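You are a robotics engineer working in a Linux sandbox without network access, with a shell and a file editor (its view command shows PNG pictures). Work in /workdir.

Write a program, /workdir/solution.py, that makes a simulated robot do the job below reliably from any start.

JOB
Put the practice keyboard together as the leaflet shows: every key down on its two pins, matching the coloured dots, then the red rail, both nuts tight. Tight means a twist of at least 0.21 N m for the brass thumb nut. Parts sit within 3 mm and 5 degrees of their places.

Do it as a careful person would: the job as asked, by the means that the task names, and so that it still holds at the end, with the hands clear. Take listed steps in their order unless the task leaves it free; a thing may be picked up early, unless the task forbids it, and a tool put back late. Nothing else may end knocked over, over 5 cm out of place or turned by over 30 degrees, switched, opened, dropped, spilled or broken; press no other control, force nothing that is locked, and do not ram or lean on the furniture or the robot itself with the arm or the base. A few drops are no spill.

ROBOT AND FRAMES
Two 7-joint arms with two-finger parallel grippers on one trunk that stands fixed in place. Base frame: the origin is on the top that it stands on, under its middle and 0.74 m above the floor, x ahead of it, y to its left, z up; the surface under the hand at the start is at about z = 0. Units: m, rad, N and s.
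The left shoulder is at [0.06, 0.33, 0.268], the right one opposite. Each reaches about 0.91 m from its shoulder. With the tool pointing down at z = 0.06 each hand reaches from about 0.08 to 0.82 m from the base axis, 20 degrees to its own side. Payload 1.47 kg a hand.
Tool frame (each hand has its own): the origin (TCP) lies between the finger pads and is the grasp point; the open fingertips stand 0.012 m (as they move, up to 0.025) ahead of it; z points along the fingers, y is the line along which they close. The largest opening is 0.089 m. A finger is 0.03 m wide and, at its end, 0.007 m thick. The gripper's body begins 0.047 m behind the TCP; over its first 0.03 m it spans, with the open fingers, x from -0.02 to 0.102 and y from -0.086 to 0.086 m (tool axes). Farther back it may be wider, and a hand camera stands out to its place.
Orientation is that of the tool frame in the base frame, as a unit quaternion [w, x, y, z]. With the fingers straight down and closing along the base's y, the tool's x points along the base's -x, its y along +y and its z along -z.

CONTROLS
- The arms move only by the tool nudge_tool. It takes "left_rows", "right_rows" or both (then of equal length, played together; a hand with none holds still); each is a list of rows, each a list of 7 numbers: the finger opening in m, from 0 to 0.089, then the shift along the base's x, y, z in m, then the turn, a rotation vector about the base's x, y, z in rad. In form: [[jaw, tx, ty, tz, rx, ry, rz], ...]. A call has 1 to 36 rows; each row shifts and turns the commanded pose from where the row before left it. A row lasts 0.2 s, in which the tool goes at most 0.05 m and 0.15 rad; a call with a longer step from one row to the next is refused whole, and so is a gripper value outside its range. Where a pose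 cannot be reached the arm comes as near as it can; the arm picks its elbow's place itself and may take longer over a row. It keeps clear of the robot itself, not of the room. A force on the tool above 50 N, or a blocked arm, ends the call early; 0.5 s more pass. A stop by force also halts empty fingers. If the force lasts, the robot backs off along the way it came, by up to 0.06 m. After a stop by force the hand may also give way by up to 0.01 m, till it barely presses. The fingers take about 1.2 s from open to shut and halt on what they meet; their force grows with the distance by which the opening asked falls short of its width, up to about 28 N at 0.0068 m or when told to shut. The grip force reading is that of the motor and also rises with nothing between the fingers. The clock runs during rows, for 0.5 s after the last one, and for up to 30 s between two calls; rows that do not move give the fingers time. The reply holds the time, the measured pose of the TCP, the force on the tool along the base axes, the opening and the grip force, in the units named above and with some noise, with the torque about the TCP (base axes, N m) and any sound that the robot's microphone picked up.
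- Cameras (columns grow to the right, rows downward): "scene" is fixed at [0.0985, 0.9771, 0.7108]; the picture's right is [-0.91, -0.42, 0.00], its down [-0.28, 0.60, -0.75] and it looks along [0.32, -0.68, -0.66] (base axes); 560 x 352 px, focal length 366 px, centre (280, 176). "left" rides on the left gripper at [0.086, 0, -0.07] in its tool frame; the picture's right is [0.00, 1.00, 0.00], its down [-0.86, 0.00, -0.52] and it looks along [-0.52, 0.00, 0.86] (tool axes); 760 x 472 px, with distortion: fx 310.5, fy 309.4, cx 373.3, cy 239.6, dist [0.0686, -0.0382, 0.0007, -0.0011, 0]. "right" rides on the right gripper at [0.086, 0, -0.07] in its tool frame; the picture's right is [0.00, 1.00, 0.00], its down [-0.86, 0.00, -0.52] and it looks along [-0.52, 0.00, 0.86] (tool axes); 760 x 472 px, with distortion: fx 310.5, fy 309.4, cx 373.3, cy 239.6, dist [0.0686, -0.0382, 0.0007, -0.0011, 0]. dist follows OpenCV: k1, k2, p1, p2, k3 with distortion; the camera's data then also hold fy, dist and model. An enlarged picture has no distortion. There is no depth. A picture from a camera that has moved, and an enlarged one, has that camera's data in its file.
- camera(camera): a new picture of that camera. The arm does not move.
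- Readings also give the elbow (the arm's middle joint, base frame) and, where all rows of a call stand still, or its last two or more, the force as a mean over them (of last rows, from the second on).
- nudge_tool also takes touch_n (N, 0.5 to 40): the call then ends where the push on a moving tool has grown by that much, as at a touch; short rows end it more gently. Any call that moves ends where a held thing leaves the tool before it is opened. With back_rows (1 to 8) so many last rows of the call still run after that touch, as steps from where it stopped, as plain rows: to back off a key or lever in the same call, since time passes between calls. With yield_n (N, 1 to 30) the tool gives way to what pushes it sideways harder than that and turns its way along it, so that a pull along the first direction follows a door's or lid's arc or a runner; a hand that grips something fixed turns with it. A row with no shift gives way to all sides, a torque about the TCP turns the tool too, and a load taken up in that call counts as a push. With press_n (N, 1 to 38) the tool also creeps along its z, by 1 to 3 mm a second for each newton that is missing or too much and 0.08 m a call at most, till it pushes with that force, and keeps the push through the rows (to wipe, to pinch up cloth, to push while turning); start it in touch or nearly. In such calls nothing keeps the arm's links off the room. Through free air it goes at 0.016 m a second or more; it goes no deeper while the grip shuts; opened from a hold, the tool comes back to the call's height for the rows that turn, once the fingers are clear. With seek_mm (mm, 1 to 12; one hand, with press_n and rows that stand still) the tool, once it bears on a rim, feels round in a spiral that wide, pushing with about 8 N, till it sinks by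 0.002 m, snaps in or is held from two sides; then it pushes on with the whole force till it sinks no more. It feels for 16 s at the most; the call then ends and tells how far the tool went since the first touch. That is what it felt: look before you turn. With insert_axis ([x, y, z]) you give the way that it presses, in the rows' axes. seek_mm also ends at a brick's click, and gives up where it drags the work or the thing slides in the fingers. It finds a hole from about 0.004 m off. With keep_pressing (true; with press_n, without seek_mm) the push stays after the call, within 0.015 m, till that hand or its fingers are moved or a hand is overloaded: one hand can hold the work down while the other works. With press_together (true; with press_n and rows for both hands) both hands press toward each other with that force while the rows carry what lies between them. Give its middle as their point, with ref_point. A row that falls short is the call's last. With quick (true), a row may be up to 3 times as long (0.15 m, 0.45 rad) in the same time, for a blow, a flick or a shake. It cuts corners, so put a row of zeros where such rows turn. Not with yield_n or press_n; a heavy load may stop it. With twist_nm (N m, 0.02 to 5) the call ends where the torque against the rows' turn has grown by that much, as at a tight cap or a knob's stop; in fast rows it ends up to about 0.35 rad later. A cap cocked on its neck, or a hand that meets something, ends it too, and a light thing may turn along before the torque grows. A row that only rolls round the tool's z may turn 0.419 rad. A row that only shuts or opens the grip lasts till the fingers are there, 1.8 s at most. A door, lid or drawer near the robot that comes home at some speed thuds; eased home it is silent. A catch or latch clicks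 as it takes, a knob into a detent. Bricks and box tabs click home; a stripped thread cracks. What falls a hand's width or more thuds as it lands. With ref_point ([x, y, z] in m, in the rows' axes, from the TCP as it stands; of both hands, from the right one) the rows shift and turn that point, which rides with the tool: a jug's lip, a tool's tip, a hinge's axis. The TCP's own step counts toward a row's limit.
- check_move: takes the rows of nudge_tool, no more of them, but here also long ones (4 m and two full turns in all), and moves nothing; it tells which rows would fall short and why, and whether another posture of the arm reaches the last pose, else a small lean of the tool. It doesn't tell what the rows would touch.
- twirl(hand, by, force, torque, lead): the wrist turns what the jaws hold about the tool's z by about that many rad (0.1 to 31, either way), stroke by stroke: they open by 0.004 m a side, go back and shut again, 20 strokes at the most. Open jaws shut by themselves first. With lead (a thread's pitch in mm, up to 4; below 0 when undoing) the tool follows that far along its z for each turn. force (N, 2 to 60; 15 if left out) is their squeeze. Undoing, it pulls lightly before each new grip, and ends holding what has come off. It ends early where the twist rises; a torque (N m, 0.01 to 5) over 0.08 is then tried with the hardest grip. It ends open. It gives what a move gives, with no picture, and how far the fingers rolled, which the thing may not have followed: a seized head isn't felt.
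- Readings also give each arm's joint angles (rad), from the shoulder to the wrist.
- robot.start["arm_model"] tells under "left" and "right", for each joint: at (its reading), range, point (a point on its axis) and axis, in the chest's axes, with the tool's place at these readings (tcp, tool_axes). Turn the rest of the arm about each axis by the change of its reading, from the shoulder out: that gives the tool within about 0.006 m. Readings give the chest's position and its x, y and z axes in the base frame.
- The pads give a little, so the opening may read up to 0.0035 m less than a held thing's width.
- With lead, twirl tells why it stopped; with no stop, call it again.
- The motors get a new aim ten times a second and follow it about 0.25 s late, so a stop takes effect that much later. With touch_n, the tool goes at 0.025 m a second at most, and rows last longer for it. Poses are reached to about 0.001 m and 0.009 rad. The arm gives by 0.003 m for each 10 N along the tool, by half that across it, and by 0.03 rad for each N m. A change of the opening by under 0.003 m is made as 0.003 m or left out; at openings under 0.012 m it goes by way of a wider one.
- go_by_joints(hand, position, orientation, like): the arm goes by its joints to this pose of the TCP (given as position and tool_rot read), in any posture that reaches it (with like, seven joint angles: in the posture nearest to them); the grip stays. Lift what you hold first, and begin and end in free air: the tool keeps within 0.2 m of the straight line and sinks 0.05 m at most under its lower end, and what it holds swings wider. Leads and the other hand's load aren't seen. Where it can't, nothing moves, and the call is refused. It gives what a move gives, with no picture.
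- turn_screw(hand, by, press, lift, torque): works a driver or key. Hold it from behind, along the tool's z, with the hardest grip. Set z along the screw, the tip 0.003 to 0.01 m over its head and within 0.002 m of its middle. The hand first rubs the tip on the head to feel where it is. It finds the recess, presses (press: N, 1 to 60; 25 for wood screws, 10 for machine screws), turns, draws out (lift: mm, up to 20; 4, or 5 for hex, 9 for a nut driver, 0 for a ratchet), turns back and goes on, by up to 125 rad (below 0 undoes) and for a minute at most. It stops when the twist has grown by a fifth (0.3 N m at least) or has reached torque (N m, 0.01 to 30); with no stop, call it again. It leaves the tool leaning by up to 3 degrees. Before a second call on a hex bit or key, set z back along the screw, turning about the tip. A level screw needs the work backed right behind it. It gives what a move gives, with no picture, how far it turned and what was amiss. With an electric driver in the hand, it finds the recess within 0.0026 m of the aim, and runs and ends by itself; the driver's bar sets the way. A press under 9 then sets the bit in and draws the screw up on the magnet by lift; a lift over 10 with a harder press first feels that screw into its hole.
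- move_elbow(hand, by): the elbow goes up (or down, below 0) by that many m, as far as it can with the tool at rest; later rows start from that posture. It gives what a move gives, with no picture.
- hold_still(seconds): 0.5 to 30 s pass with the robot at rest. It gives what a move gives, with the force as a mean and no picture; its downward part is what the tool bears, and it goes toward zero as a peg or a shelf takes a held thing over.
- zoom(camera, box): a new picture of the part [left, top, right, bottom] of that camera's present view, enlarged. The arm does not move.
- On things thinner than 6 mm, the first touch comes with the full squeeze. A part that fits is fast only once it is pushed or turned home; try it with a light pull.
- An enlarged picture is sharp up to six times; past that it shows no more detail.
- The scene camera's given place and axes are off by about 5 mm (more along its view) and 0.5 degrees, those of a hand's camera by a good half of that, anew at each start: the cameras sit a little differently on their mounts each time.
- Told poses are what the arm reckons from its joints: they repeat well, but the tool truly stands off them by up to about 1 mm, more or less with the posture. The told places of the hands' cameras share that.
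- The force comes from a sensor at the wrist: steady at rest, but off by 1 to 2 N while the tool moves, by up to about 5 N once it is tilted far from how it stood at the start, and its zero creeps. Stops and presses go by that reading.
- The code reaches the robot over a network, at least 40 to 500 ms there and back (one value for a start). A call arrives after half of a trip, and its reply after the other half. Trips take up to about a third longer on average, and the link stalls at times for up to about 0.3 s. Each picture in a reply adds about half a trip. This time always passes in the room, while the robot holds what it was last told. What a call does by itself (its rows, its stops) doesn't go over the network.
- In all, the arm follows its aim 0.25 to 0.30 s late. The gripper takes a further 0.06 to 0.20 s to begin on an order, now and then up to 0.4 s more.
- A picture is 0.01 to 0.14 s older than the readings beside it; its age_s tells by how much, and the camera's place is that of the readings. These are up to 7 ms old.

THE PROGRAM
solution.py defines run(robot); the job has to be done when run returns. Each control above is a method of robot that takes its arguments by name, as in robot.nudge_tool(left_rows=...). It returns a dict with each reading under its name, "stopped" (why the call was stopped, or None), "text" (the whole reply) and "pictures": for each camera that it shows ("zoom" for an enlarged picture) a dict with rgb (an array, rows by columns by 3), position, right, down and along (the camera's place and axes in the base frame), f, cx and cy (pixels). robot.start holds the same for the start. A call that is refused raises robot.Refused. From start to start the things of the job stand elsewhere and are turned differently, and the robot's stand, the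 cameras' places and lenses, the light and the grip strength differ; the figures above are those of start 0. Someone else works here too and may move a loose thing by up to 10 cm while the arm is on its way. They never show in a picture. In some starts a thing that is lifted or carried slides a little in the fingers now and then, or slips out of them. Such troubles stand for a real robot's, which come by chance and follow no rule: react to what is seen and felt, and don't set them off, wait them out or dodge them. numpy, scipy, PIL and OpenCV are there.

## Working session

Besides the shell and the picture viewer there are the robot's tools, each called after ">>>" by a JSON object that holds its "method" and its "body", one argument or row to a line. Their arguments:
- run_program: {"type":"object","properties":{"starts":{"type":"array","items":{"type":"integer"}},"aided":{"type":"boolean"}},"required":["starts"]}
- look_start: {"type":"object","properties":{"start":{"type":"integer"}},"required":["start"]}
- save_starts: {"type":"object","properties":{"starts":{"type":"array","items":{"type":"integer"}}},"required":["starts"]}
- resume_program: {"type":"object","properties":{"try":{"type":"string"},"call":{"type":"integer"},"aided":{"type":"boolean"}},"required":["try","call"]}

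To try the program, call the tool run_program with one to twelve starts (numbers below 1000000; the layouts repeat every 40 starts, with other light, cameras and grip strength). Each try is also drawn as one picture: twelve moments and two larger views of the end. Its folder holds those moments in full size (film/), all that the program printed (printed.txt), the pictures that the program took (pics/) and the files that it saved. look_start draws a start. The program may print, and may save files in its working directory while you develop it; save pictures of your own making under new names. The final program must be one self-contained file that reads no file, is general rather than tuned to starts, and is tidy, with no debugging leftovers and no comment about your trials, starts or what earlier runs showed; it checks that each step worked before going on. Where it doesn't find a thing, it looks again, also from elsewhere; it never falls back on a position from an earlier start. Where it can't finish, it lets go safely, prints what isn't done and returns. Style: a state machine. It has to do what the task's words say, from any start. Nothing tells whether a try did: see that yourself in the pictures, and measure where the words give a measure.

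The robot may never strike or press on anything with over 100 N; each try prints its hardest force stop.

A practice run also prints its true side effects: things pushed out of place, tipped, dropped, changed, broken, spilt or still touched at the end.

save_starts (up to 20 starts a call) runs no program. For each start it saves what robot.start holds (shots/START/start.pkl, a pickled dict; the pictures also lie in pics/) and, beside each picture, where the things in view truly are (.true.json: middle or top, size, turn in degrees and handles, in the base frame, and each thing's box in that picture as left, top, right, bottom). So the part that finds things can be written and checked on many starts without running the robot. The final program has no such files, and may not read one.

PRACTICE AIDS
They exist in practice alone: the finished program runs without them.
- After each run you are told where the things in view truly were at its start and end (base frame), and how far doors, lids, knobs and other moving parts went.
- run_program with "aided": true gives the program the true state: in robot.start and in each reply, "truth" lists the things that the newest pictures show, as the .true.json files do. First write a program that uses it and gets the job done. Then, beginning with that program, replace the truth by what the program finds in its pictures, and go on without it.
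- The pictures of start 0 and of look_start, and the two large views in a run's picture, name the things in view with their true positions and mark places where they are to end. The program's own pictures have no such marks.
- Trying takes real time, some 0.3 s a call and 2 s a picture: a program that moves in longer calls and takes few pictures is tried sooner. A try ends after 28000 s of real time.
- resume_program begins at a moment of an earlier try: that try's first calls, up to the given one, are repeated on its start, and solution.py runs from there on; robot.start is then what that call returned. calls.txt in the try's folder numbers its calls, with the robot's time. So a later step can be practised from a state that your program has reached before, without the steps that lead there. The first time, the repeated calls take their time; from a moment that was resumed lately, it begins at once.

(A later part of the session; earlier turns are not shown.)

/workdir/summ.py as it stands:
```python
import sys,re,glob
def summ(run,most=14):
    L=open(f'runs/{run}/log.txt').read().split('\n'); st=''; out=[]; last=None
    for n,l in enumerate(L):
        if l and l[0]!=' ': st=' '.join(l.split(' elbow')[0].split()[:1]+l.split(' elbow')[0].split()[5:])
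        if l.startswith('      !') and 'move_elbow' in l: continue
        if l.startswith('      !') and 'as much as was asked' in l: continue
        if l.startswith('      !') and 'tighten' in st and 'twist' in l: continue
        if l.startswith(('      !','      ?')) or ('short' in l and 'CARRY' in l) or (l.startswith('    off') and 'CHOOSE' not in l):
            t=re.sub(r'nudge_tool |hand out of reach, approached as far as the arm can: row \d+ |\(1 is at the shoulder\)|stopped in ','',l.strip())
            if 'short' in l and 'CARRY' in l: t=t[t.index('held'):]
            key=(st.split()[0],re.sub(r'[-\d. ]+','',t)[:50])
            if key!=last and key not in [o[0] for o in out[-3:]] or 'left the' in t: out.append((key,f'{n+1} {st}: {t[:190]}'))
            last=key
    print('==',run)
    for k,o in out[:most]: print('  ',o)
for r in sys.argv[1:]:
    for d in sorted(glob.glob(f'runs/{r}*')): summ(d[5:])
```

```bash
cd /workdir && python3 summ.py 054 | cut -c1-230
```

```text
== 054_start132
   258 carry black key 2 right: ! 295 row 4 (right hand): the held thing left the tool [] [ 0.31 -0.48  0.17]
   262 hunt black key 2 right: ? tilted 87 black key [0.287, -0.461, 0.006] 60.0 90
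   393 lower red rail right: held [0.5 -0.4 -0.5 | 0 -49 0] short 23.0 CARRY
   441 tighten thumb nut 1 right: ! 567 row 12 (right hand): the torque grew by the amount asked [] [0.45 0.   0.1 ]
   484 tighten thumb nut 2 left: ! 682 row 2 (left hand): the torque grew by the amount asked [] [ 0.46 -0.2   0.1 ]
== 054_start138
   63 carry white key D left: ! 105 row 4 (left hand): the held thing left the tool [] [0.42 0.14 0.17]
   189 choose white key A right: ! REFUSED go_by_joints it found no way there; nothing moved
   354 lower black key 5 left: held [-1.4 1.1 -0.8 | 0 -2 4] short 6.0 CARRY
   414 tighten thumb nut 1 right: ! 510 row 16 (right hand): the torque grew by the amount asked [] [ 0.46 -0.01  0.1 ]
== 054_start142
   388 carry thumb nut 1 right: ! 416  ['heard: thud'] [0.22 0.17 0.17]
   389 carry thumb nut 1 right: ! 417 row 1 (right hand): the held thing left the tool [] [0.23 0.16 0.17]
   394 hunt thumb nut 1 right: ? truth nut [0.22, 0.163, 0.008] 160.0 0
   414 tighten thumb nut 1 right: ! 512 row 13 (right hand): the torque grew by the amount asked [] [0.5  0.04 0.1 ]
== 054_start143
   138 carry white key G left: ! 183 row 4 (left hand): the held thing left the tool [] [0.44 0.14 0.17]
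   211 lower white key B left: held [0.1 -1.8 -1.4 | 0 -35 3] short 8.5 CARRY
   443 tighten thumb nut 1 left: ! 580 row 10 (left hand): the torque grew by the amount asked [] [0.51 0.1  0.1 ]
   472 tighten thumb nut 2 right: ! 684 row 11 (right hand): the torque grew by the amount asked [] [ 0.51 -0.11  0.1 ]
== 054_start144
   398 tighten thumb nut 1 right: ! 497 row 10 (right hand): the torque grew by the amount asked [] [0.5  0.19 0.1 ]
   422 hunt thumb nut 2 left: ? truth nut [0.497, 0.192, 0.079] 155.0 0
   448 tighten thumb nut 2 left: ! 624 row 20 (left hand): the torque grew by the amount asked [] [ 0.5  -0.02  0.1 ]
== 054_start145
   111 carry white key F right: ! REFUSED go_by_joints it found no way there; nothing moved
   122 lower white key F right: held [0.1 -0.3 1.0 | 0 -1 -1] short 19.6 CARRY
   410 tighten thumb nut 1 right: ! 526 row 7 (right hand): the torque grew by the amount asked [] [ 0.48 -0.01  0.1 ]
== 054_start147
   57 carry white key D left: ! 92 row 4 (left hand): the held thing left the tool [] [0.43 0.31 0.17]
   328 carry black key 4 right: ! 368 row 7 (right hand): the held thing left the tool [] [0.47 0.   0.17]
   331 inspect black key 4 right: ? tilted 106 black key [0.439, -0.047, 0.006] 57.0 90
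   335 inspect black key 4 right: off [0.28 0.11] -3.5 -0.3 INSPECT
   455 tighten thumb nut 1 left: ! 594 row 3 (left hand): the torque grew by the amount asked [] [0.52 0.2  0.1 ]
   484 tighten thumb nut 2 right: ! 694 row 9 (right hand): the torque grew by the amount asked [] [ 0.53 -0.01  0.1 ]
== 054_start148
   198 carry white key B left: ! 249  ['left (row 2: joint 1 at its end ; short by 0.017 m and 0.0 rad)'] [ 0.45 -0.05  0.22]
   407 tighten thumb nut 1 right: ! 506 row 12 (right hand): the torque grew by the amount asked [] [0.52 0.08 0.1 ]
== 054_start150
   48 lower white key C right: held [1.1 0.3 -3.2 | 0 -41 -1] short 21.2 CARRY
   197 carry white key B left: ! 244 row 4 (left hand): the held thing left the tool [] [0.27 0.45 0.17]
   342 carry black key 4 right: ! REFUSED go_by_joints it found no way there; nothing moved
   361 choose black key 4 right: ! 408  ['right (row 1: joint 1 at its end ; short by 0.011 m and 0.0 rad)'] [0.45 0.07 0.2 ]
   366 recover black key 5 right: ! 412  ['right (row 1: joint 1 at its end ; short by 0.007 m and 0.0 rad)'] [0.45 0.07 0.21]
   441 tighten thumb nut 1 left: ! 556 row 8 (left hand): the torque grew by the amount asked [] [0.52 0.09 0.1 ]
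   460 shift thumb nut 2 left: ! 577 row 8 (left hand): the held thing left the tool ['heard: thud'] [ 0.38 -0.19  0.12]
   481 tighten thumb nut 2 right: ! 678 row 19 (right hand): the torque grew by the amount asked [] [ 0.51 -0.12  0.1 ]
== 054_start151
   188 carry white key B left: ! 237  ['left (row 2: joint 1 at its end ; short by 0.019 m and 0.0 rad)'] [ 0.45 -0.05  0.22]
   291 carry black key 2 right: ! 350 row 4 (right hand): the held thing left the tool [] [ 0.44 -0.21  0.17]
   362 lower black key 4 left: held [0.9 -0.8 -2.5 | -0 -2 0] short 23.9 CARRY
   449 tighten thumb nut 1 left: ! 576 row 14 (left hand): the torque grew by the amount asked [] [0.53 0.09 0.1 ]
   479 tighten thumb nut 2 right: ! 682 row 5 (right hand): the torque grew by the amount asked [] [ 0.52 -0.12  0.1 ]
== 054_start152
   404 tighten thumb nut 1 left: ! 526 row 4 (left hand): the torque grew by the amount asked [] [0.43 0.25 0.1 ]
== 054_start153
   37 carry white key C left: ! 79 row 4 (left hand): the held thing left the tool [] [ 0.44 -0.14  0.17]
   410 tighten thumb nut 1 left: ! 537 row 4 (left hand): the torque grew by the amount asked [] [0.53 0.24 0.1 ]
   442 tighten thumb nut 2 right: ! 635 row 16 (right hand): the torque grew by the amount asked [] [0.52 0.03 0.1 ]
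```

```bash
cd /workdir && cat src/a_base.py src/b_shapes.py
```

```text
"""Assembles the practice keyboard: white keys, black keys, stop rail, thumb nuts.

Parts are located by fitting their outlines to the hand cameras' pictures. Each
one is measured again in the fingers, in the same picture as the frame, before
it is lowered on its pins. `Assembly` at the end of the file is the state machine.
"""
import itertools
from collections import Counter
from contextlib import suppress
from dataclasses import dataclass
from enum import Enum, auto
from functools import lru_cache

import cv2
import numpy as np
from scipy import ndimage
from scipy.optimize import least_squares
from scipy.spatial.transform import Rotation

MM = 1e-3


# ---------------------------------------------------------------- poses

def pose(position=(0, 0, 0), yaw=0.0, pitch=0.0, roll=0.0):
    """A 4x4 transform from a position and turns about z, then y, then x."""
    out = np.eye(4)
    out[:3, :3] = Rotation.from_euler("ZYX", [yaw, pitch, roll]).as_matrix()
    out[:3, 3] = position
    return out


def twists(sixes):
    """4x4 transforms from rows of a shift and a rotation vector."""
    out = np.tile(np.eye(4), (len(sixes), 1, 1))
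    out[:, :3, :3] = Rotation.from_rotvec(sixes[:, 3:6]).as_matrix()
    out[:, :3, 3] = sixes[:, :3]
    return out


def twist(six):
    return twists(np.array([six], float))[0]


def inverse(transform):
    out = np.eye(4)
    out[:3, :3] = transform[:3, :3].T
    out[:3, 3] = -transform[:3, :3].T @ transform[:3, 3]
    return out


def apply(transform, points):
    return np.asarray(points, float) @ transform[:3, :3].T + transform[:3, 3]


def heading(transform):
    """The direction of a pose's x axis, seen from above."""
    return float(np.arctan2(transform[1, 0], transform[0, 0]))


def raised(transform, height):
    return pose((0, 0, height)) @ transform


def flat(transform):
    return pose((*transform[:2, 3], 0), heading(transform))


def apart(a, b):
    """The distance of two poses, seen from above."""
    return np.linalg.norm(a[:2, 3] - b[:2, 3])


def wrap(angle):
    return (angle + np.pi) % (2 * np.pi) - np.pi


def unit(vectors):
    return vectors / np.maximum(np.linalg.norm(vectors, axis=-1, keepdims=True), 1e-12)


# A "hand" pose is the tool's pose with x and z reversed: z points up the fingers,
# x from the camera's side to the far side, and the fingers close along y.
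TOOL_TO_HAND = np.diag([-1.0, 1.0, -1.0, 1.0])


def fingertip(opening):
    """How far the fingertips stand below the TCP at this opening."""
    return float(np.interp(opening, [0, 0.02, 0.036, 0.06, 0.089], [0.025, 0.025, 0.0245, 0.021, 0.012]))


# ---------------------------------------------------------------- the parts' shapes

# Ranges of brightness, log(red / green) and log(green / blue).
MATERIALS = {
    "white": ((105, 300), (-0.06, 0.10), (-0.05, 0.17)),
    "wood": ((55, 300), (0.02, 0.30), (0.20, 0.72)),
    "brown": ((15, 170), (0.25, 0.7), (0.0, 0.7)),
    "black": ((0, 62), (-0.2, 0.2), (-0.2, 0.2)),
    "lead": ((15, 125), (-0.3, 0.12), (-0.3, 0.2)),
    "table": ((40, 300), (-0.16, 0.05), (-0.16, 0.10)),
    "brass": ((45, 240), (0.10, 0.45), (0.62, 2.2)),
    "shaded brass": ((30, 300), (0.0, 0.62), (0.6, 9)),
    "glint": ((190, 300), (-0.03, 0.2), (0.11, 9)),
    "rail": ((45, 200), (0.68, 1.5), (-0.05, 0.36)),
    "shaded rail": ((20, 200), (0.62, 2.5), (-0.1, 0.4)),
    "green felt": ((25, 190), (-1.1, -0.36), (0.18, 0.7)),
    "red felt": ((45, 200), (0.72, 1.7), (-0.15, 0.3)),
    "red": ((60, 200), (0.85, 1.9), (-0.1, 0.4)),
    "orange": ((80, 230), (0.30, 0.72), (0.75, 2.4)),
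    "yellow": ((90, 240), (-0.05, 0.20), (0.95, 3.5)),
    "green": ((65, 210), (-1.4, -0.5), (0.55, 1.4)),
    "cyan": ((80, 240), (-2.5, -0.5), (-0.2, 0.15)),
    "blue": ((55, 210), (-0.8, -0.15), (-1.2, -0.5)),
    "purple": ((65, 230), (0.45, 1.2), (-1.4, -0.55)),
    "pink": ((110, 250), (0.22, 0.58), (-0.34, -0.05)),
    "any": ((0, 300), (-9, 9), (-9, 9)),
}
TABLE_TINT = (-0.03, 0.0)
COLOURS = ["red", "orange", "yellow", "green", "cyan", "blue", "purple", "pink"]


def shaded(ranges):
    """A colour's ranges, widened to take in its darker and deeper look in shadow."""
    (dark, bright), *tints = ranges
    return [(0.4 * dark, bright)] + [(min(low, 1.5 * low), max(high, 1.5 * high)) for low, high in tints]


MATERIALS.update({f"shaded {colour}": shaded(MATERIALS[colour]) for colour in COLOURS})
MATERIAL_NAMES = list(MATERIALS)
UP = (0, 0, 1)


class Shape:
    """A rigid part, given in mm: outlines of its faces, colour marks and solid boxes."""

    def __init__(self):
        self.rim = np.zeros((0, 11))    # point, tangent, face normal, material, face breadth
        self.marks = []                 # (points on top, material, expected or not)
        self.boxes = []                 # (low corner, high corner)
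        self.skin = np.zeros((0, 7))    # all over the boxes: point, normal, material
        self.corners = np.zeros((0, 3))     # a few points along the boxes' edges

    def _add_rim(self, points, tangents, normal, material, breadth):
        rows = np.zeros((len(points), 11))
        rows[:, :3], rows[:, 3:6], rows[:, 6:9] = points * MM, tangents, normal
        rows[:, 9], rows[:, 10] = MATERIAL_NAMES.index(material), breadth * MM
        self.rim = np.vstack([self.rim, rows])

    def face(self, corners, material, breadth, skip=()):
        """A flat face; its corners run anticlockwise as seen from outside."""
        corners = np.array(corners, float)
        following = np.roll(corners, -1, 0)
        normal = unit(np.cross(corners, following).sum(0))
        for side, (a, b) in enumerate(zip(corners, following)):
            length = np.linalg.norm(b - a)
            if length < 3 or side in skip:
                continue
            count = int(max(3, length / 5))
            margin = min(0.35, 2.5 / length)
            share = np.linspace(margin, 1 - margin, count)[:, None]
            self._add_rim(a + share * (b - a), unit(b - a), normal, material, breadth)

    def top(self, x0, x1, y0, y1, z, material, skip=()):
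        corners = [(x0, y0, z), (x1, y0, z), (x1, y1, z), (x0, y1, z)]
        self.face(corners, material, min(x1 - x0, y1 - y0), skip)

    def flank(self, x0, x1, y, z0, z1, side, material):
        """An upright face that looks along +y (side 1) or -y (side -1)."""
        corners = [(x0, y, z0), (x0, y, z1), (x1, y, z1), (x1, y, z0)]
        self.face(corners[::side], material, z1 - z0)

    def disc(self, x, y, z, radius, material, count=16):
        angle = np.arange(count) * 2 * np.pi / count
        ring = np.c_[np.cos(angle), np.sin(angle), 0 * angle]
        self._add_rim((x, y, z) + radius * ring, np.cross(UP, ring), UP, material, 2 * radius)

    def mark(self, points, material, expected=True):
        self.marks.append((np.array(points, float) * MM, material, expected))

    def box(self, x0, x1, y0, y1, z0, z1, material):
        low, high = np.array([x0, y0, z0]) * MM, np.array([x1, y1, z1]) * MM
        self.boxes.append((low, high))
        self.corners = np.vstack([self.corners, np.array(grid(np.linspace(x0, x1, 5), (y0, y1), (z0, z1))) * MM])
        steps = [np.linspace(a, b, int((b - a) / 0.0025) + 2) for a, b in zip(low, high)]
        for axis, (end, way) in itertools.product(range(3), ((0, -1), (-1, 1))):
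            points = grid(*(values[end] if k == axis else values for k, values in enumerate(steps)))
            rest = np.r_[way * np.eye(3)[axis], MATERIAL_NAMES.index(material)]
            self.skin = np.vstack([self.skin, np.c_[points, np.tile(rest, (len(points), 1))]])
        outside = self.skin[:, :3] + 0.5 * MM * self.skin[:, 3:6]
        self.skin = self.skin[~np.any([within(outside, *box) for box in self.boxes], 0)]

    def lathe(self, profile, material):
        """A round body, from the (radius, z) corners of its outline, from the bottom up."""
        for (r0, z0), (r1, z1) in zip(profile, profile[1:]):
            length = np.hypot(r1 - r0, z1 - z0)
            shares = np.arange(0.5, round(length / 2)) / round(length / 2)
            for radius, z in zip(r0 + shares * (r1 - r0), z0 + shares * (z1 - z0)):
                count = int(radius * length / len(shares) * 1.25)
                rows = [MM * ring(radius, z, count), ring(z1 - z0, r0 - r1, count) / length]
                rows.append(np.full((count, 1), MATERIAL_NAMES.index(material)))
                self.skin = np.vstack([self.skin, np.hstack(rows)])
            self.corners = np.vstack([self.corners, MM * ring(r1, z1)])

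    def paint(self, x0, x1, y0, y1, z0, z1, material):
        chosen = within(self.skin[:, :3] / MM, (x0, y0, z0), (x1, y1, z1))
        self.skin[chosen, 6] = MATERIAL_NAMES.index(material)

    def roof(self, where):
        """Points all over the upper side of the shape at a pose."""
        return apply(where, self.skin[self.skin[:, 3:6] @ where[2, :3] > 0.3, :3])

    @property
    def middle(self):
        return (self.corners.min(0) + self.corners.max(0)) / 2


def within(points, low, high):
    return ((points >= low) & (points <= high)).all(-1)


def grid(xs, ys, zs):
    return list(itertools.product(np.atleast_1d(xs), np.atleast_1d(ys), np.atleast_1d(zs)))


def ring(radius, z, count=8, centre=(0, 0)):
    angle = np.arange(count) * 2 * np.pi / count
    return np.c_[centre[0] + radius * np.cos(angle), centre[1] + radius * np.sin(angle), np.full(count, z)]


# The frame, in mm: x from its front to its back, y to the left, z up from the table.
NOTES = ["C", "D", "E", "F", "G", "A", "B", "top C"]
HEAD_Y = 82.25 - 23.5 * np.arange(8)
LANE_Y = np.r_[94 - 14.1 * (np.arange(5) + 0.5), 23.5 - 94 / 7 * (np.arange(7) + 0.5), -82.25]
WHITE_Y, BLACK_Y = LANE_Y[[0, 2, 4, 5, 7, 9, 11, 12]], LANE_Y[[1, 3, 6, 8, 10]]
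WHITE_WIDTH = [12.9] * 3 + [12.23] * 4 + [22.3]
BLACK_WIDTH = 11.8
DOTS_X, WHITE_FRONT_X, BLACK_FRONT_X, WHITE_PIN_X, BLACK_PIN_X = -139.6, -104.2, -58.2, 16.9, 33.9
FELT_Z, FRONT_TIP_Z, PIN_TIP_Z, CHEEK_Z = 30.0, 38.7, 61.5, 57.0
PIN_TIPS = MM * np.array(grid(WHITE_FRONT_X, HEAD_Y, FRONT_TIP_Z) + grid(BLACK_FRONT_X, BLACK_Y, FRONT_TIP_Z)
                         + grid(WHITE_PIN_X, WHITE_Y, PIN_TIP_Z) + grid(BLACK_PIN_X, BLACK_Y, PIN_TIP_Z))
STUD_X, STUD_Y, STUD_TIP_Z = 82.0, 103.7, 83.0
WHEEL_RADIUS = 13.7


def dots_shape():
    """The row of coloured dots, which stays in sight when the keys are in."""
    shape = Shape()
    for y, colour in zip(HEAD_Y, COLOURS):
        shape.disc(DOTS_X, y, 35.3, 6.5, f"shaded {colour}")
        shape.mark(ring(2.5, 35.3, 4, (DOTS_X, y)), f"shaded {colour}")
    shape.mark(grid(DOTS_X, HEAD_Y[1:] + 11.75, 35), "white", expected=False)
    return shape


def frame_shape():
    shape = dots_shape()
    for x, ys in ((WHITE_FRONT_X, HEAD_Y), (BLACK_FRONT_X, BLACK_Y)):
        for y in ys:
            shape.disc(x, y, 19.3, 8.8, "green felt", 12)
    for x, ys in ((WHITE_PIN_X, WHITE_Y), (BLACK_PIN_X, BLACK_Y)):
        for y in ys:
            shape.disc(x, y, 29.5, 5.1, "red felt", 8)
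    shape.box(-147, -132, -96, 96, 0, 35, "brown")
    shape.box(-132, 114, -96, 96, 0, 16, "brown")
    shape.box(7, 43, -96, 96, 16, 27, "any")
    shape.box(114, 136, -96, 96, 0, FELT_Z, "green felt")
    for y in (-STUD_Y, STUD_Y):
        shape.box(STUD_X - 3, STUD_X + 3, y - 3, y + 3, CHEEK_Z, STUD_TIP_Z, "any")
    for y0, y1 in ((96, 113), (-113, -96)):
        shape.box(-150, -60, y0, y1, 0, 46, "brown")
        shape.box(-60, 150, y0, y1, 0, CHEEK_Z, "brown")
    shape.paint(-146, -133, -96, 96, 34, 36, "any")
    return shape


def key_tail(shape, x0, x1, half):
    """The bare wooden tail with the balance slot, which is a key's origin."""
    shape.top(x0, x1 - 0.3, 0.15 - half, half - 0.15, 20, "wood", skip=(3,))
    shape.top(-3.3, 3.3, -2.3, 2.3, 20, "any")
    shape.mark(grid(np.linspace(10, x1 - 5, 8), (-2.5, 2.5), 20), "wood")
    shape.mark(grid(x1 + 16, 0, 20), "wood", expected=False)
    shape.box(x0, x1, -half, half, 0, 20, "wood")
    for x in (x1 - 11, x1 - 25):
        shape.paint(x - 3, x + 3, -20, 20, 7, 13, "lead")
    shape.paint(-3, 3, -2.2, 2.2, -1, 21, "black")


def white_key_shape(index):
    shape = Shape()
    half, mid = WHITE_WIDTH[index] / 2, HEAD_Y[index] - WHITE_Y[index]
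    low, high = mid - 11.15, mid + 11.15
    outline = [(-145, low), (-97, low), (-97, -half), (-10, -half), (-10, half), (-97, half), (-97, high), (-145, high)]
    shape.face([(x, y, 22) for x, y in outline], "white", 2 * half)
    shape.disc(-131, mid, 22, 7.3, COLOURS[index])
    shape.mark(ring(3, 22, 4, (-131, mid)), COLOURS[index])
    shape.mark(grid(np.linspace(-92, -15, 6), (3.5 - half, half - 3.5), 22), "white")
    key_tail(shape, -10, 125, half)
    for side, y in ((1, high), (-1, low)):
        shape.flank(-97, 125, side * half, 0, 20, side, "wood")
        shape.flank(-145, -97, y, 0, 20, side, "wood")
    shape.box(-145, -97, low, high, 0, 22, "wood")
    shape.box(-97, -10, -half, half, 0, 22, "wood")
    shape.paint(-146, -10, -20, 20, 20.5, 23, "white")
    shape.paint(-137.5, -124.5, mid - 6.5, mid + 6.5, 21, 23, COLOURS[index])
    return shape


def black_key_shape():
    shape = Shape()
    half, crown = BLACK_WIDTH / 2, 5
    shape.top(-106, -27, -crown, crown, 34, "black")
    shape.mark(grid(np.linspace(-101, -32, 6), (-2, 2), 34), "black")
    key_tail(shape, -27, 108, half)
    for side in (1, -1):
        slope = [(-111, side * crown, 20), (-106, side * crown, 34), (-27, side * crown, 34), (-27, side * crown, 20)]
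        shape.face(slope[::side], "black", 14)
        shape.flank(-111, 108, side * half, 0, 20, side, "wood")
    shape.box(-111, -27, -half, half, 0, 20, "wood")
    shape.box(-107, -27, -crown, crown, 20, 34, "black")
    return shape


def rail_shape():
    shape = Shape()
    shape.top(-112.8, 112.8, -11, 11, 14, "rail")
    shape.mark(grid(np.linspace(-95, 95, 9), (-7, 7), 14), "rail")
    for end in (-1, 1):
        shape.mark(grid(107 * end, (-7.5, 7.5), 14), "rail")
    shape.mark(grid((-122, 122), 0, 14), "rail", expected=False)
    shape.mark(grid((-60, 0, 60), (-26, 26), 14), "rail", expected=False)
    for side in (1, -1):
        shape.disc(side * STUD_Y, 0, 14, 3.6, "any")
        shape.flank(-112.8, 112.8, side * 11, 0, 14, side, "rail")
    shape.box(-113, 113, -11, 11, 0, 14, "rail")
    for x in (-STUD_Y, STUD_Y):
        shape.paint(x - 3.2, x + 3.2, -3, 3, -1, 15, "black")
    return shape


def nut_shape():
    """A knurled wheel that stands on a hub."""
    shape = Shape()
    shape.disc(0, 0, 16, WHEEL_RADIUS, "brass", 32)
    shape.disc(0, 0, 16, 3.1, "any", 12)
    shape.mark(ring(9, 16), "brass")
    shape.mark(ring(27, 16), "brass", expected=False)
    shape.mark([(0, 0, 16)], "brass", expected=False)
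    shape.lathe([(3, 0), (7, 0), (WHEEL_RADIUS, 6.5), (WHEEL_RADIUS, 16), (3, 16)], "brass")
    shape.boxes = [MM * np.array([(-x, -y, 6), (x, y, 16)]) for x, y in ((13, 4), (9.7, 9.7), (4, 13))]
    return shape


def upturned_shape():
    """What shows of a nut that lies with its hub up."""
    shape = Shape()
    shape.disc(0, 0, 10, WHEEL_RADIUS, "brass", 24)
    shape.disc(0, 0, 16, 7.7, "brass", 24)
    shape.disc(0, 0, 16, 3.6, "any", 8)
    shape.mark(ring(6, 16), "brass")
    shape.boxes = [MM * np.array([(-x, -y, 10), (x, y, 16)]) for x, y in ((7.4, 2.2), (5.4, 5.4), (2.2, 7.4))]
    return shape


SHAPES = {note: white_key_shape(i) for i, note in enumerate(NOTES)}
SHAPES.update(black=black_key_shape(), rail=rail_shape(), nut=nut_shape(), upturned=upturned_shape(),
              frame=frame_shape(), dots=dots_shape())
```

```bash
cd /workdir && cat src/c_vision.py
```

```text
# ---------------------------------------------------------------- seeing

def colour_features(rgb):
    rgb = rgb + 4
    return np.stack([rgb.mean(-1), np.log(rgb[..., 0] / rgb[..., 1]), np.log(rgb[..., 1] / rgb[..., 2])], -1)


def white_balance(picture):
    """The gains of the three colours that take a camera's cast off the grey table, which fills most of a picture."""
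    features = colour_features(cv2.blur(np.asarray(picture["rgb"], np.float32), (5, 5))).reshape(-1, 3)
    tints, cast = features[(features[:, 0] > 70) & (features[:, 0] < 215), 1:] - TABLE_TINT, np.zeros(2)
    for radius in (0.35, 0.2, 0.1):
        cast = np.median(np.vstack([cast, tints[np.abs(tints - cast).max(1) < radius]]), 0)
    logs = np.float32([-cast[0], 0, cast[1]])
    return np.exp(logs - logs.mean())


def likeness(features, material, glare=False):
    """1 for colours within a material's ranges, fading to 0 outside them. Glare makes it paler and brighter."""
    ranges = MATERIALS[material]
    if glare:
        (dark, bright), *tints = ranges
        ranges = [(dark, 1.5 * bright)] + [(min(low, 0.45 * low), max(high, 0.45 * high)) for low, high in tints]
    low, high = np.float32(ranges).T
    excess = np.maximum(np.maximum(low - features, features - high), 0)
    like = np.exp(-((excess / np.float32((18, 0.07, 0.07))) ** 2).sum(-1))
    return np.maximum(like, likeness(features, "glint")) if glare and material == "brass" else like


def hidden(points, eye, boxes):
    """Which points have one of the boxes between themselves and the eye."""
    out = np.zeros(len(points), bool)
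    ray = eye - points
    ray[np.abs(ray) < 1e-9] = 1e-9
    for low, high in boxes:
        a, b = (low + 0.3 * MM - points) / ray, (high - 0.3 * MM - points) / ray
        enter, leave = np.minimum(a, b).max(1), np.maximum(a, b).min(1)
        out |= (enter < leave) & (leave > 0) & (enter < 1)
    return out


class View:
    """One picture of a hand camera."""

    def __init__(self, picture, hand, opening, mount_error, gains):
        self.hand = hand
        balanced = np.minimum(np.asarray(picture["rgb"], np.float32) * gains, 255 * gains.min())
        self.rgb = cv2.GaussianBlur(balanced, (0, 0), 0.6)
        self.focal = np.array([picture["f"], picture.get("fy", picture["f"])], float)
        self.centre = np.array([picture["cx"], picture["cy"]], float)
        self.distortion = np.array(picture.get("dist", np.zeros(5)), float)
        self.told = np.eye(4)
        axes = np.array([picture["right"], picture["down"], picture["along"]], float).T
        self.told[:3, :3] = Rotation.from_matrix(axes).as_matrix()
        self.told[:3, 3] = picture["position"]
        self.camera = self.told @ twist(mount_error)
        self.clear = self._clear_of_fingers(opening)

    def pixels(self, points):
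        """Where points, given in the camera's frame, lie in the picture."""
        depth = np.maximum(points[..., 2], 1e-3)
        x, y = np.clip(points[..., 0] / depth, -1.7, 1.7), np.clip(points[..., 1] / depth, -1.1, 1.1)
        k1, k2, p1, p2, k3 = self.distortion
        r2 = np.minimum(x * x + y * y, 2.6)
        gain = 1 + r2 * (k1 + r2 * (k2 + r2 * k3))
        bent = np.stack([x * gain + 2 * p1 * x * y + p2 * (r2 + 2 * x * x),
                         y * gain + p1 * (r2 + 2 * y * y) + 2 * p2 * x * y], -1)
        return bent * self.focal + self.centre

    def _clear_of_fingers(self, opening):
        clear = np.ones(self.rgb.shape[:2], np.uint8)
        to_camera = inverse(self.camera) @ self.hand
        inner, tip = opening / 2 / MM, -fingertip(opening) / MM
        finger = grid((-17, 17), (inner + 0.5, inner + 10), tip - 2) + grid((-17, 17), (inner + 0.5, inner + 18), 25)
        link = grid((-19, 19), (inner + 2, inner + 25), 12) + grid((-19, 19), (min(inner + 2, 22), 62), 50)
        for side, corners in itertools.product((1, -1), (finger, link)):
            outline = self.pixels(apply(to_camera, np.array(corners) * (MM, side * MM, MM)))
            cv2.fillConvexPoly(clear, cv2.convexHull(outline.astype(np.int32)), 0)
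        clear[:3], clear[-3:], clear[:, :3], clear[:, -3:] = 0, 0, 0, 0
        return clear.astype(bool)

    def cells(self, pixels):
        rows, columns = self.clear.shape
        return (np.clip(np.rint(pixels[..., 1]).astype(int), 0, rows - 1),
                np.clip(np.rint(pixels[..., 0]).astype(int), 0, columns - 1))

    def shows(self, pixels):
        return self.clear[self.cells(pixels)]

    def colours(self, pixels):
        where = [pixels[..., 1], pixels[..., 0]]
        channels = [ndimage.map_coordinates(self.rgb[..., k], where, order=1, mode="nearest") for k in range(3)]
        return np.stack(channels, -1)

    @lru_cache(maxsize=16)
    def like(self, name, glare=False):
        """Each pixel's likeness to a material."""
        return likeness(colour_features(self.rgb), name, glare)

    def material(self, name, points, glare=False):
        """For points in the base frame: their likeness to a material, and whether they are in view."""
        cells = self.cells(self.pixels(apply(inverse(self.camera), points)))
        return self.like(name, glare)[cells], self.clear[cells]

    def shows_table(self, points):
        """For points on the table: whether the picture shows its bare top there, and whether they are in view."""
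        cells, brightness = self.cells(self.pixels(apply(inverse(self.camera), points))), self.rgb.mean(-1)
        grey = (self.like("table")[cells] > 0.5) & self.clear[cells]
        return grey & (brightness[cells] < 1.3 * np.median(np.r_[brightness[cells][grey], 255])), self.clear[cells]


class Remainder:
    """What a picture shows beyond the known scenery, which is given as rows of a point and a material."""

    def __init__(self, view, scenery):
        self.view = view
        points = apply(inverse(view.camera), scenery[:, :3])
        far_first = np.argsort(-points[:, 2])
        coarse = tuple(index // 4 for index in view.cells(view.pixels(points[far_first])))
        drawn = np.full((*np.array(view.clear.shape) // 4 + 1, 2), (9, MATERIAL_NAMES.index("any")), np.float32)
        drawn[coarse] = np.c_[points[:, 2], scenery[:, 3]][far_first]
        gap, nearest = ndimage.distance_transform_edt(drawn[..., 0] == 9, return_indices=True)
        drawn[gap < 2] = drawn[tuple(nearest)][gap < 2]
        depth, material = drawn[tuple(np.indices(view.clear.shape) // 4)].transpose(2, 0, 1)
        self.depth = ndimage.maximum_filter(depth, 5)

        # White and black are told from the grey table by how they stand out from it.
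        brightness, grey = view.rgb.mean(-1), view.like("table")
        table = ((material == MATERIAL_NAMES.index("table")) & (grey > 0.5) & view.clear)[::8, ::8]
        level = np.where(table, brightness[::8, ::8], np.median(np.r_[brightness[::8, ::8][table], 255]))
        contrast = brightness / cv2.resize(ndimage.median_filter(level, 11), brightness.shape[::-1])
        light, dark = np.clip((contrast - 1.08) / 0.14, 0, 1), np.clip((0.62 - contrast) / 0.14, 0, 1)
        self.likeness = {"table": grey * (1 - light) * (1 - dark), "white": view.like("white", True) * light,
                         "black": np.maximum(view.like("black"), grey * dark),
                         "brass": np.maximum(view.like("shaded brass"), view.like("glint")),
                         "rail": np.maximum(view.like("shaded rail"), 0.85 * view.like("rail", True))}
        self.explained = np.full(material.shape, 0.5, np.float32)
        for index in np.unique(material):
            there = ndimage.maximum_filter(material == index, 3)
            self.explained = np.maximum(self.explained, self.like(MATERIAL_NAMES[int(index)]) * there)
        self.likeness, self.gains = {name: like.astype(np.float16) for name, like in self.likeness.items()}, {}

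    def like(self, name):
        if name in self.likeness:
            return self.likeness[name]
        return np.maximum(self.view.like(name), 0.7 * self.view.like(name, True))

    def gain(self, index, points):
        """For points: how much better a material suits their pixels than the scenery does, and whether they show."""
        points = apply(inverse(self.view.camera), points)
        cells = self.view.cells(self.view.pixels(points))
        shown = self.view.clear[cells] & (points[..., 2] < self.depth[cells] + 0.008)
        if index not in self.gains:
            self.gains[index] = (self.like(MATERIAL_NAMES[index]) - self.explained).astype(np.float16)
        return self.gains[index][cells].astype(float) * shown, shown


def edge_candidates(view, shape, relative, reach, screens):
    """Looks across a shape's outlines for colour steps.

    `relative` takes the shape into the camera's frame; `screens` are (shape, pose in the
    camera's frame) of things that may hide it. Returns the visible rim rows, their pixels
    and outward directions, and for each the three best steps' offsets and strengths.
    """
    rim, eye = shape.rim, inverse(relative)[:3, 3]
    rim = rim[(unit(eye - rim[:, :3]) * rim[:, 6:9]).sum(1) > 0.1]
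    rim = rim[~hidden(rim[:, :3], eye, shape.boxes)]
    for screen, where in screens:
        to_screen = inverse(where)
        rim = rim[~hidden(apply(to_screen @ relative, rim[:, :3]), to_screen[:3, 3], screen.boxes)]
    points = apply(relative, rim[:, :3])
    at = view.pixels(points)
    along = view.pixels(apply(relative, rim[:, :3] + MM * rim[:, 3:6])) - at
    inward = view.pixels(apply(relative, rim[:, :3] + MM * np.cross(rim[:, 6:9], rim[:, 3:6]))) - at
    across = unit(along)[:, ::-1] * (1, -1)
    depth = (inward * across).sum(1)
    across *= -np.sign(depth)[:, None]
    keep = view.shows(at) & view.shows(at + 2 * across) & (np.abs(depth) * rim[:, 10] / MM > 2.4)
    rim, at, along, across, points = rim[keep], at[keep], along[keep], across[keep], points[keep]
    if not len(rim):
        return rim, at, across, np.zeros((0, 3)), np.zeros((0, 3))

    limit = np.maximum(reach * view.focal[0] / points[:, 2], 1.5)
    offsets = np.arange(-int(2 * limit.max()) - 6, int(2 * limit.max()) + 7) / 2
    line = at[:, None] + offsets[:, None] * across[:, None]
    profile = np.mean([view.colours(line + shift * along[:, None]) for shift in (-0.6, 0, 0.6)], 0)
    step = np.linalg.norm(profile[:, 6:-2] - profile[:, 2:-6], axis=-1)
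    level = (profile[:, 6:-2] + profile[:, 2:-6]).mean(-1) / 2 + 25
    inside = np.zeros_like(step)
    for index in np.unique(rim[:, 9]):
        rows = rim[:, 9] == index
        inside[rows] = likeness(colour_features(profile[rows, :-8]), MATERIAL_NAMES[int(index)], True)
    before, here, after = step[:, :-2], step[:, 1:-1], step[:, 2:]
    place = offsets[5:-5] + 0.25 * (before - after) / np.minimum(before - 2 * here + after, -1e-6)
    strength = np.clip((here / level[:, 1:-1] - 0.06) / 0.3, 0, 1) * (0.1 + 0.9 * inside[:, 1:-1])
    strength *= (here >= before) & (here > after) & (np.abs(place) <= limit[:, None])
    best = np.argsort(-strength, 1)[:, :3]
    return rim, at, across, np.take_along_axis(place, best, 1), np.take_along_axis(strength, best, 1)


def align(views, shape, relatives, spread, reach, screens=()):
    """Finds the parameters that lay a shape's outlines on the pictures' edges.

    `relatives(parameters)` gives the shape's pose in each view's camera frame, and `spread`
    how far each parameter is expected to lie from zero. Blur and shadow may swell each
    material's outline a little. Returns the parameters and, for the points of the upper
    outlines that were in view, whether each met an edge and whether it runs crosswise.
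    """
    size, materials = len(spread), np.unique(shape.rim[:, 9])
    spread = np.r_[spread, np.full(len(materials), 0.25 * MM)]
    values = np.zeros(len(spread))
    for window in (reach, 0.6 * reach, min(0.35 * reach, 1.5 * MM), 1.0 * MM):
        values[size:] = 0
        now = relatives(values[:size])
        nudged = [relatives(values[:size] + 1e-5 * axis) for axis in np.eye(size)]
        found = []
        for k, view in enumerate(views):
            others = [(screen, inverse(view.camera) @ where) for screen, where in screens]
            rim, at, across, place, strength = edge_candidates(view, shape, now[k], window, others)
            slopes = [((view.pixels(apply(other[k], rim[:, :3])) - at) * across).sum(1) / 1e-5 for other in nudged]
            scale = view.focal[0] / apply(now[k], rim[:, :3])[:, 2]
            slopes += [scale * (rim[:, 9] == material) for material in materials]
            upper = rim[:, 6:9] @ (view.camera @ now[k])[2, :3] > 0.6
            found.append((np.array(slopes).T, place, strength, scale, upper, np.abs(rim[:, 3]) < 0.7))
        slopes, place, strength, scale, upper, crosswise = (np.concatenate(column) for column in zip(*found))
        if upper.sum() < 8:
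            return values[:size], np.zeros(1, bool), np.ones(1, bool)
        change = np.zeros(len(spread))
        for narrowing in (0.7, 0.7, 0.55, 0.45, 0.35, 0.35):
            width = np.maximum(narrowing * window * scale, 0.55)[:, None]
            miss = place - (slopes @ change)[:, None]
            vote = strength * np.exp(-0.5 * (miss / width) ** 2)
            vote /= vote.sum(1, keepdims=True) + 0.15
            vote *= np.where(upper, 1.0, 0.3)[:, None]
            normal = (slopes.T * vote.sum(1)) @ slopes + np.diag(spread ** -2.0)
            change = np.linalg.solve(normal, slopes.T @ (vote * place).sum(1) - values / spread ** 2)
        values = values + change
    near = np.abs(place - (slopes @ change)[:, None]) < np.maximum(0.45 * MM * scale, 0.9)[:, None]
    return values[:size], (near & (strength > 0.2)).any(1)[upper], crosswise[upper]


@dataclass(eq=False)
class Sighting:
    kind: str
    pose: np.ndarray
    share: float = 0.0      # of the outline points in view, those that met an edge
    ends: float = 0.0       # the same for the outlines that run crosswise
    count: int = 0          # outline points in view
    colour: float = 0.0     # how well the colours agree
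    astray: bool = False    # toppled, or lying on something

    @property
    def merit(self):
        return self.share * self.colour * self.count

    @property
    def middle(self):
        return apply(self.pose, SHAPES[self.kind].middle)


LYING = (0.01, 0.01, 0.0003, 0.002, 0.002, 0.08)    # spread of a thing flat on the table


def colour_match(view, shape, poses, least_shown, glare=False):
    """How well a shape's colour marks agree with the picture, for each of many poses."""
    score, shown, total = np.ones(len(poses)), 0, 0
    for points, material, expected in shape.marks:
        placed = np.einsum("nij,pj->npi", poses[:, :3, :3], points) + poses[:, None, :3, 3]
        like, seen = view.material(material, placed, glare and expected)
        agreement = (((like if expected else 1 - like) * seen).sum(1) + 0.07) / (seen.sum(1) + 0.1)
        score *= agreement if expected else 0.4 + 0.6 * agreement
        if expected:
            shown, total = shown + seen.sum(1), total + len(points)
    return score * (shown >= least_shown * total)


def refit(view, kind, guess, spread=LYING, reach=4 * MM, screens=(), glare=True):
    """Fits a part, starting from a guess of its pose in the base frame."""
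    shape, start = SHAPES[kind], inverse(view.camera) @ guess
    values, met, crosswise = align([view], shape, lambda six: [start @ twist(six)], spread, reach, screens)
    fitted = guess @ twist(values)
    colour = colour_match(view, shape, fitted[None], 0.3, glare)[0]
    return Sighting(kind, fitted, met.mean(), met[crosswise].sum() / max(crosswise.sum(), 1), len(met), colour)


def fit_flat(view, kind, guess):
    """Fits a part that lies on the table, from a rough guess."""
    seen = refit(view, kind, guess, reach=7 * MM, glare=False)
    return refit(view, kind, flat(seen.pose), reach=3 * MM, glare=False)


def search(view, kind, guess, offsets, spread, screens=(), enough=0.8):
    """Fits a part from a guess, and from guesses beside it if that does not fit well."""
    best = refit(view, kind, guess, spread, screens=screens)
    if min(best.share, best.ends + 0.2) < enough:
        tries = [refit(view, kind, guess @ offset, spread, screens=screens) for offset in offsets]
        other = max(tries, key=lambda seen: (seen.share + seen.ends) * (seen.count > 0.6 * best.count))
        other = refit(view, kind, other.pose, spread, screens=screens)
        if other.share + other.ends > best.share + best.ends + 0.2 and other.share > min(enough, best.share + 0.2):
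            return other
    return best


def rough_poses(view, kind, centre, radius, most):
    """The best few poses, by colour alone, of a part that lies within `radius` of `centre`."""
    shape = SHAPES[kind]
    marks = [(points, material) for points, material, expected in shape.marks if expected]
    points, material = marks[0]
    anchor = points.mean(0)
    steps = np.arange(-radius, radius, 2.5 * MM)
    cells = np.stack(np.meshgrid(centre[0] + steps, centre[1] + steps, anchor[2]), -1)[:, :, 0]
    like, seen = view.material(material, cells)
    like = cv2.blur((like * seen).astype(np.float32), (3, 3))
    cells = cells[like > 0.62]
    yaws = np.arange(0, 2 * np.pi, 0.03) if kind != "nut" else np.zeros(1)
    turns = np.array([pose(yaw=yaw) @ pose(-anchor) for yaw in yaws])
    probes = [(p[k] - anchor, m) for p, m in marks[::-1] for k in (-1, 0, len(p) // 2)][:7]

    def sift(batch):
        cell, turn = (index.ravel() for index in np.meshgrid(batch, np.arange(len(yaws))))
        misses = np.zeros(len(cell))
        for offset, name in probes:
            like, seen = view.material(name, cells[cell] + (turns[:, :3, :3] @ offset)[turn])
            misses += np.where(seen, 1 - like, 0.3)
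            cell, turn, misses = cell[misses < 1.3], turn[misses < 1.3], misses[misses < 1.3]
        return cell, turn, misses

    batches = np.array_split(np.arange(len(cells)), len(cells) // 1000 + 1)
    cell, turn, misses = (np.concatenate(column) for column in zip(*map(sift, batches)))
    best = np.argsort(misses)[:60000]
    poses = turns[turn[best]]
    if not len(poses):
        return []
    poses[:, :3, 3] += cells[cell[best]]
    scores, out = colour_match(view, shape, poses, 0.7), []
    while len(out) < most and scores.max() > 0.3:
        out.append(poses[scores.argmax()])
        off = apply(inverse(out[-1]), poses[:, :3, 3])
        parallel = poses[:, :3, 0] @ out[-1][:3, 0] > 0.9
        scores[parallel & (np.abs(off[:, 0]) < 0.03) & (np.linalg.norm(off[:, 1:], axis=1) < 0.012)] = 0
    return out


def detect(view, kind, centre=None, radius=0.5):
    """All parts of one kind that the picture shows lying on the table, the surest first."""
    centre = view.camera[:2, 3] if centre is None else centre
    most = {"black": 14, "nut": 8}.get(kind, 4)
    fits = [fit_flat(view, kind, guess) for guess in rough_poses(view, kind, centre, radius, most)]
    return sorted(fits, key=lambda seen: -seen.merit)


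def evidence(remainders, skin, poses, strictness=1.0):
    """For each of many poses: how much of a part's skin shows what nothing else explains, and how much could."""
    gained, possible = np.zeros(len(poses)), np.full(len(poses), 1e-6)
    for index in np.unique(skin[:, 6]):
        patch, turns = skin[skin[:, 6] == index], poses[:, :3, :3].transpose(0, 2, 1)
        points, normals = patch[:, :3] @ turns + poses[:, None, :3, 3], patch[:, 3:6] @ turns
        for remainder in remainders:
            facing = np.maximum((unit(remainder.view.camera[:3, 3] - points) * normals).sum(-1), 0)
            gain, shown = remainder.gain(int(index), points)
            gained += (facing * np.maximum(gain, -strictness)).sum(1)
            possible += (facing * shown).sum(1) / 2
    return gained, possible


def find_anyhow(remainders, kind, points):
    """The pose, any way up and through some of these points, in which a part best explains some remainders.

    The sighting's colour is the share of the part that the pictures bear out, less if its
    surroundings look the same; its count is that area.
    """
    shape, chance = SHAPES[kind], np.random.default_rng(0)
    materials = shape.skin[:, 6].astype(int)
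    main = np.flatnonzero(np.bincount(materials) > 0.08 * len(materials))
    gain, shown = np.sum([np.max([each.gain(index, points) for index in main], 0) for each in remainders], 0)
    points = points[gain > 0.2 * np.maximum(shown, 2)]
    if len(points) < 3:
        return Sighting(kind, np.eye(4))
    rarity = np.bincount(materials)[materials] ** -0.4     # small features tell most about the way it lies
    skin = chance.permutation(shape.skin[np.searchsorted(np.cumsum(rarity), np.arange(0.5, 400) / 400 * rarity.sum())])
    skin[:, :3] -= shape.middle + 0.8 * MM * skin[:, 3:6]
    size = np.ptp(shape.corners, axis=0)

    def best_of(poses, strictness=1.0):
        return poses[evidence(remainders, skin, np.array(poses), strictness)[0].argmax()]

    def polish(best, scales, strictness=1.0):
        for scale in scales:
            steps = chance.normal(size=(160, 6)) * (chance.random((160, 6)) < 0.5) * scale
            poses = best @ twists(steps * (0.05 * size[0], 0.003, 0.003, 0.25, 0.006 / size[0], 0.006 / size[0]))
            lowest = (poses[:, 2, :3] @ skin[:, :3].T).min(1) + poses[:, 2, 3]
            poses[:, 2, 3] -= lowest * (lowest < 0.012)     # it rests on the table, unless it lies on something
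            best = best_of(poses, strictness)
        return best

    a, b = points[chance.integers(len(points), size=(2, 8000))]
    x, y, z = (b - a).T
    angles = np.c_[np.arctan2(y, x), np.arctan2(-z, np.hypot(x, y)), chance.uniform(0, 2 * np.pi, len(a))]
    poses = twists(np.c_[a, Rotation.from_euler("ZYX", angles).as_rotvec()])
    scores, starts = evidence(remainders, skin[:60], poses, 0.1)[0], []
    for _ in range(4):
        starts.append(poses[scores.argmax()])
        scores[np.linalg.norm(a - starts[-1][:3, 3], axis=1) < 0.04] = -np.inf
    axis = best_of([polish(start, (2, 2, 1.5, 1.5, 1), 0.2) for start in starts], 0.4)
    turned = [axis @ pose(yaw=yaw, roll=roll) for yaw, roll, _ in grid((0, np.pi), np.arange(4) * np.pi / 2, 0)]
    if kind == "nut":
        tilts = grid(np.arange(6) * np.pi / 3, (0.7, np.pi / 2), 0) + grid(0, (0, np.pi), 0)
        turned = [pose(axis[:3, 3], *angles) for angles in tilts]
    best = best_of([polish(start, (1.5, 1, 1, 0.7, 0.5, 0.3), 0.7) for start in turned])
    best = polish(best, (0.7, 0.5, 0.3, 0.2, 0.15))
    beside = [pose(apply(pose(yaw=heading(best)), offset)) @ best
              for offset in grid((-size[0] - 0.008, size[0] + 0.008), 0, 0) + grid(0, (-0.035, 0.035), 0)]
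    gained, possible = evidence(remainders, skin, np.array([best, *beside]))
    share = (gained[0] - 1.5 * np.maximum(gained[1:], 0).mean()) / possible[0]
    area = gained[0] * len(shape.skin) / len(skin)
    if kind == "rail" and best[2, 2] < 0:
        best = best @ pose(roll=np.pi)
    if kind == "nut":
        best = pose(best[:3, 3], np.arctan2(best[1, 2], best[0, 2]), np.arccos(np.clip(best[2, 2], -1, 1)))
    return Sighting(kind, best @ pose(-shape.middle), count=area, colour=share, astray=True)


def find_mount_error(views, frames):
    """How a camera truly sits on its hand, from the frame's poses as some of its views showed them.

    Returns that error, the frame's pose, and the share of its outlines that then fit in all views.
    """
    shape, guess = SHAPES["frame"], flat(next(iter(frames.values())))
    spread = np.array([0.003] * 3 + [0.006] * 3 + [0.01, 0.01, 0.0005, 0.001, 0.001, 0.03])
    points = shape.rim[::20, :3]
    shown = {view: view.pixels(apply(inverse(view.camera) @ frame, points)) for view, frame in frames.items()}

    def relatives(values):
        return [inverse(view.told @ twist(values[:6])) @ guess @ twist(values[6:]) for view in views]

    def misses(values):
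        off = [(view.pixels(apply(relative, points)) - shown[view])[view.shows(shown[view])].ravel()
               for view, relative in zip(views, relatives(values)) if view in shown]
        return np.concatenate([*off, values / spread])

    rough = least_squares(misses, np.zeros(12), x_scale=spread, loss="soft_l1").x
    change, met, _ = align(views, shape, lambda values: relatives(rough + values), spread, 3 * MM)
    values = rough + change
    return values[:6], guess @ twist(values[6:]), met.mean()
```

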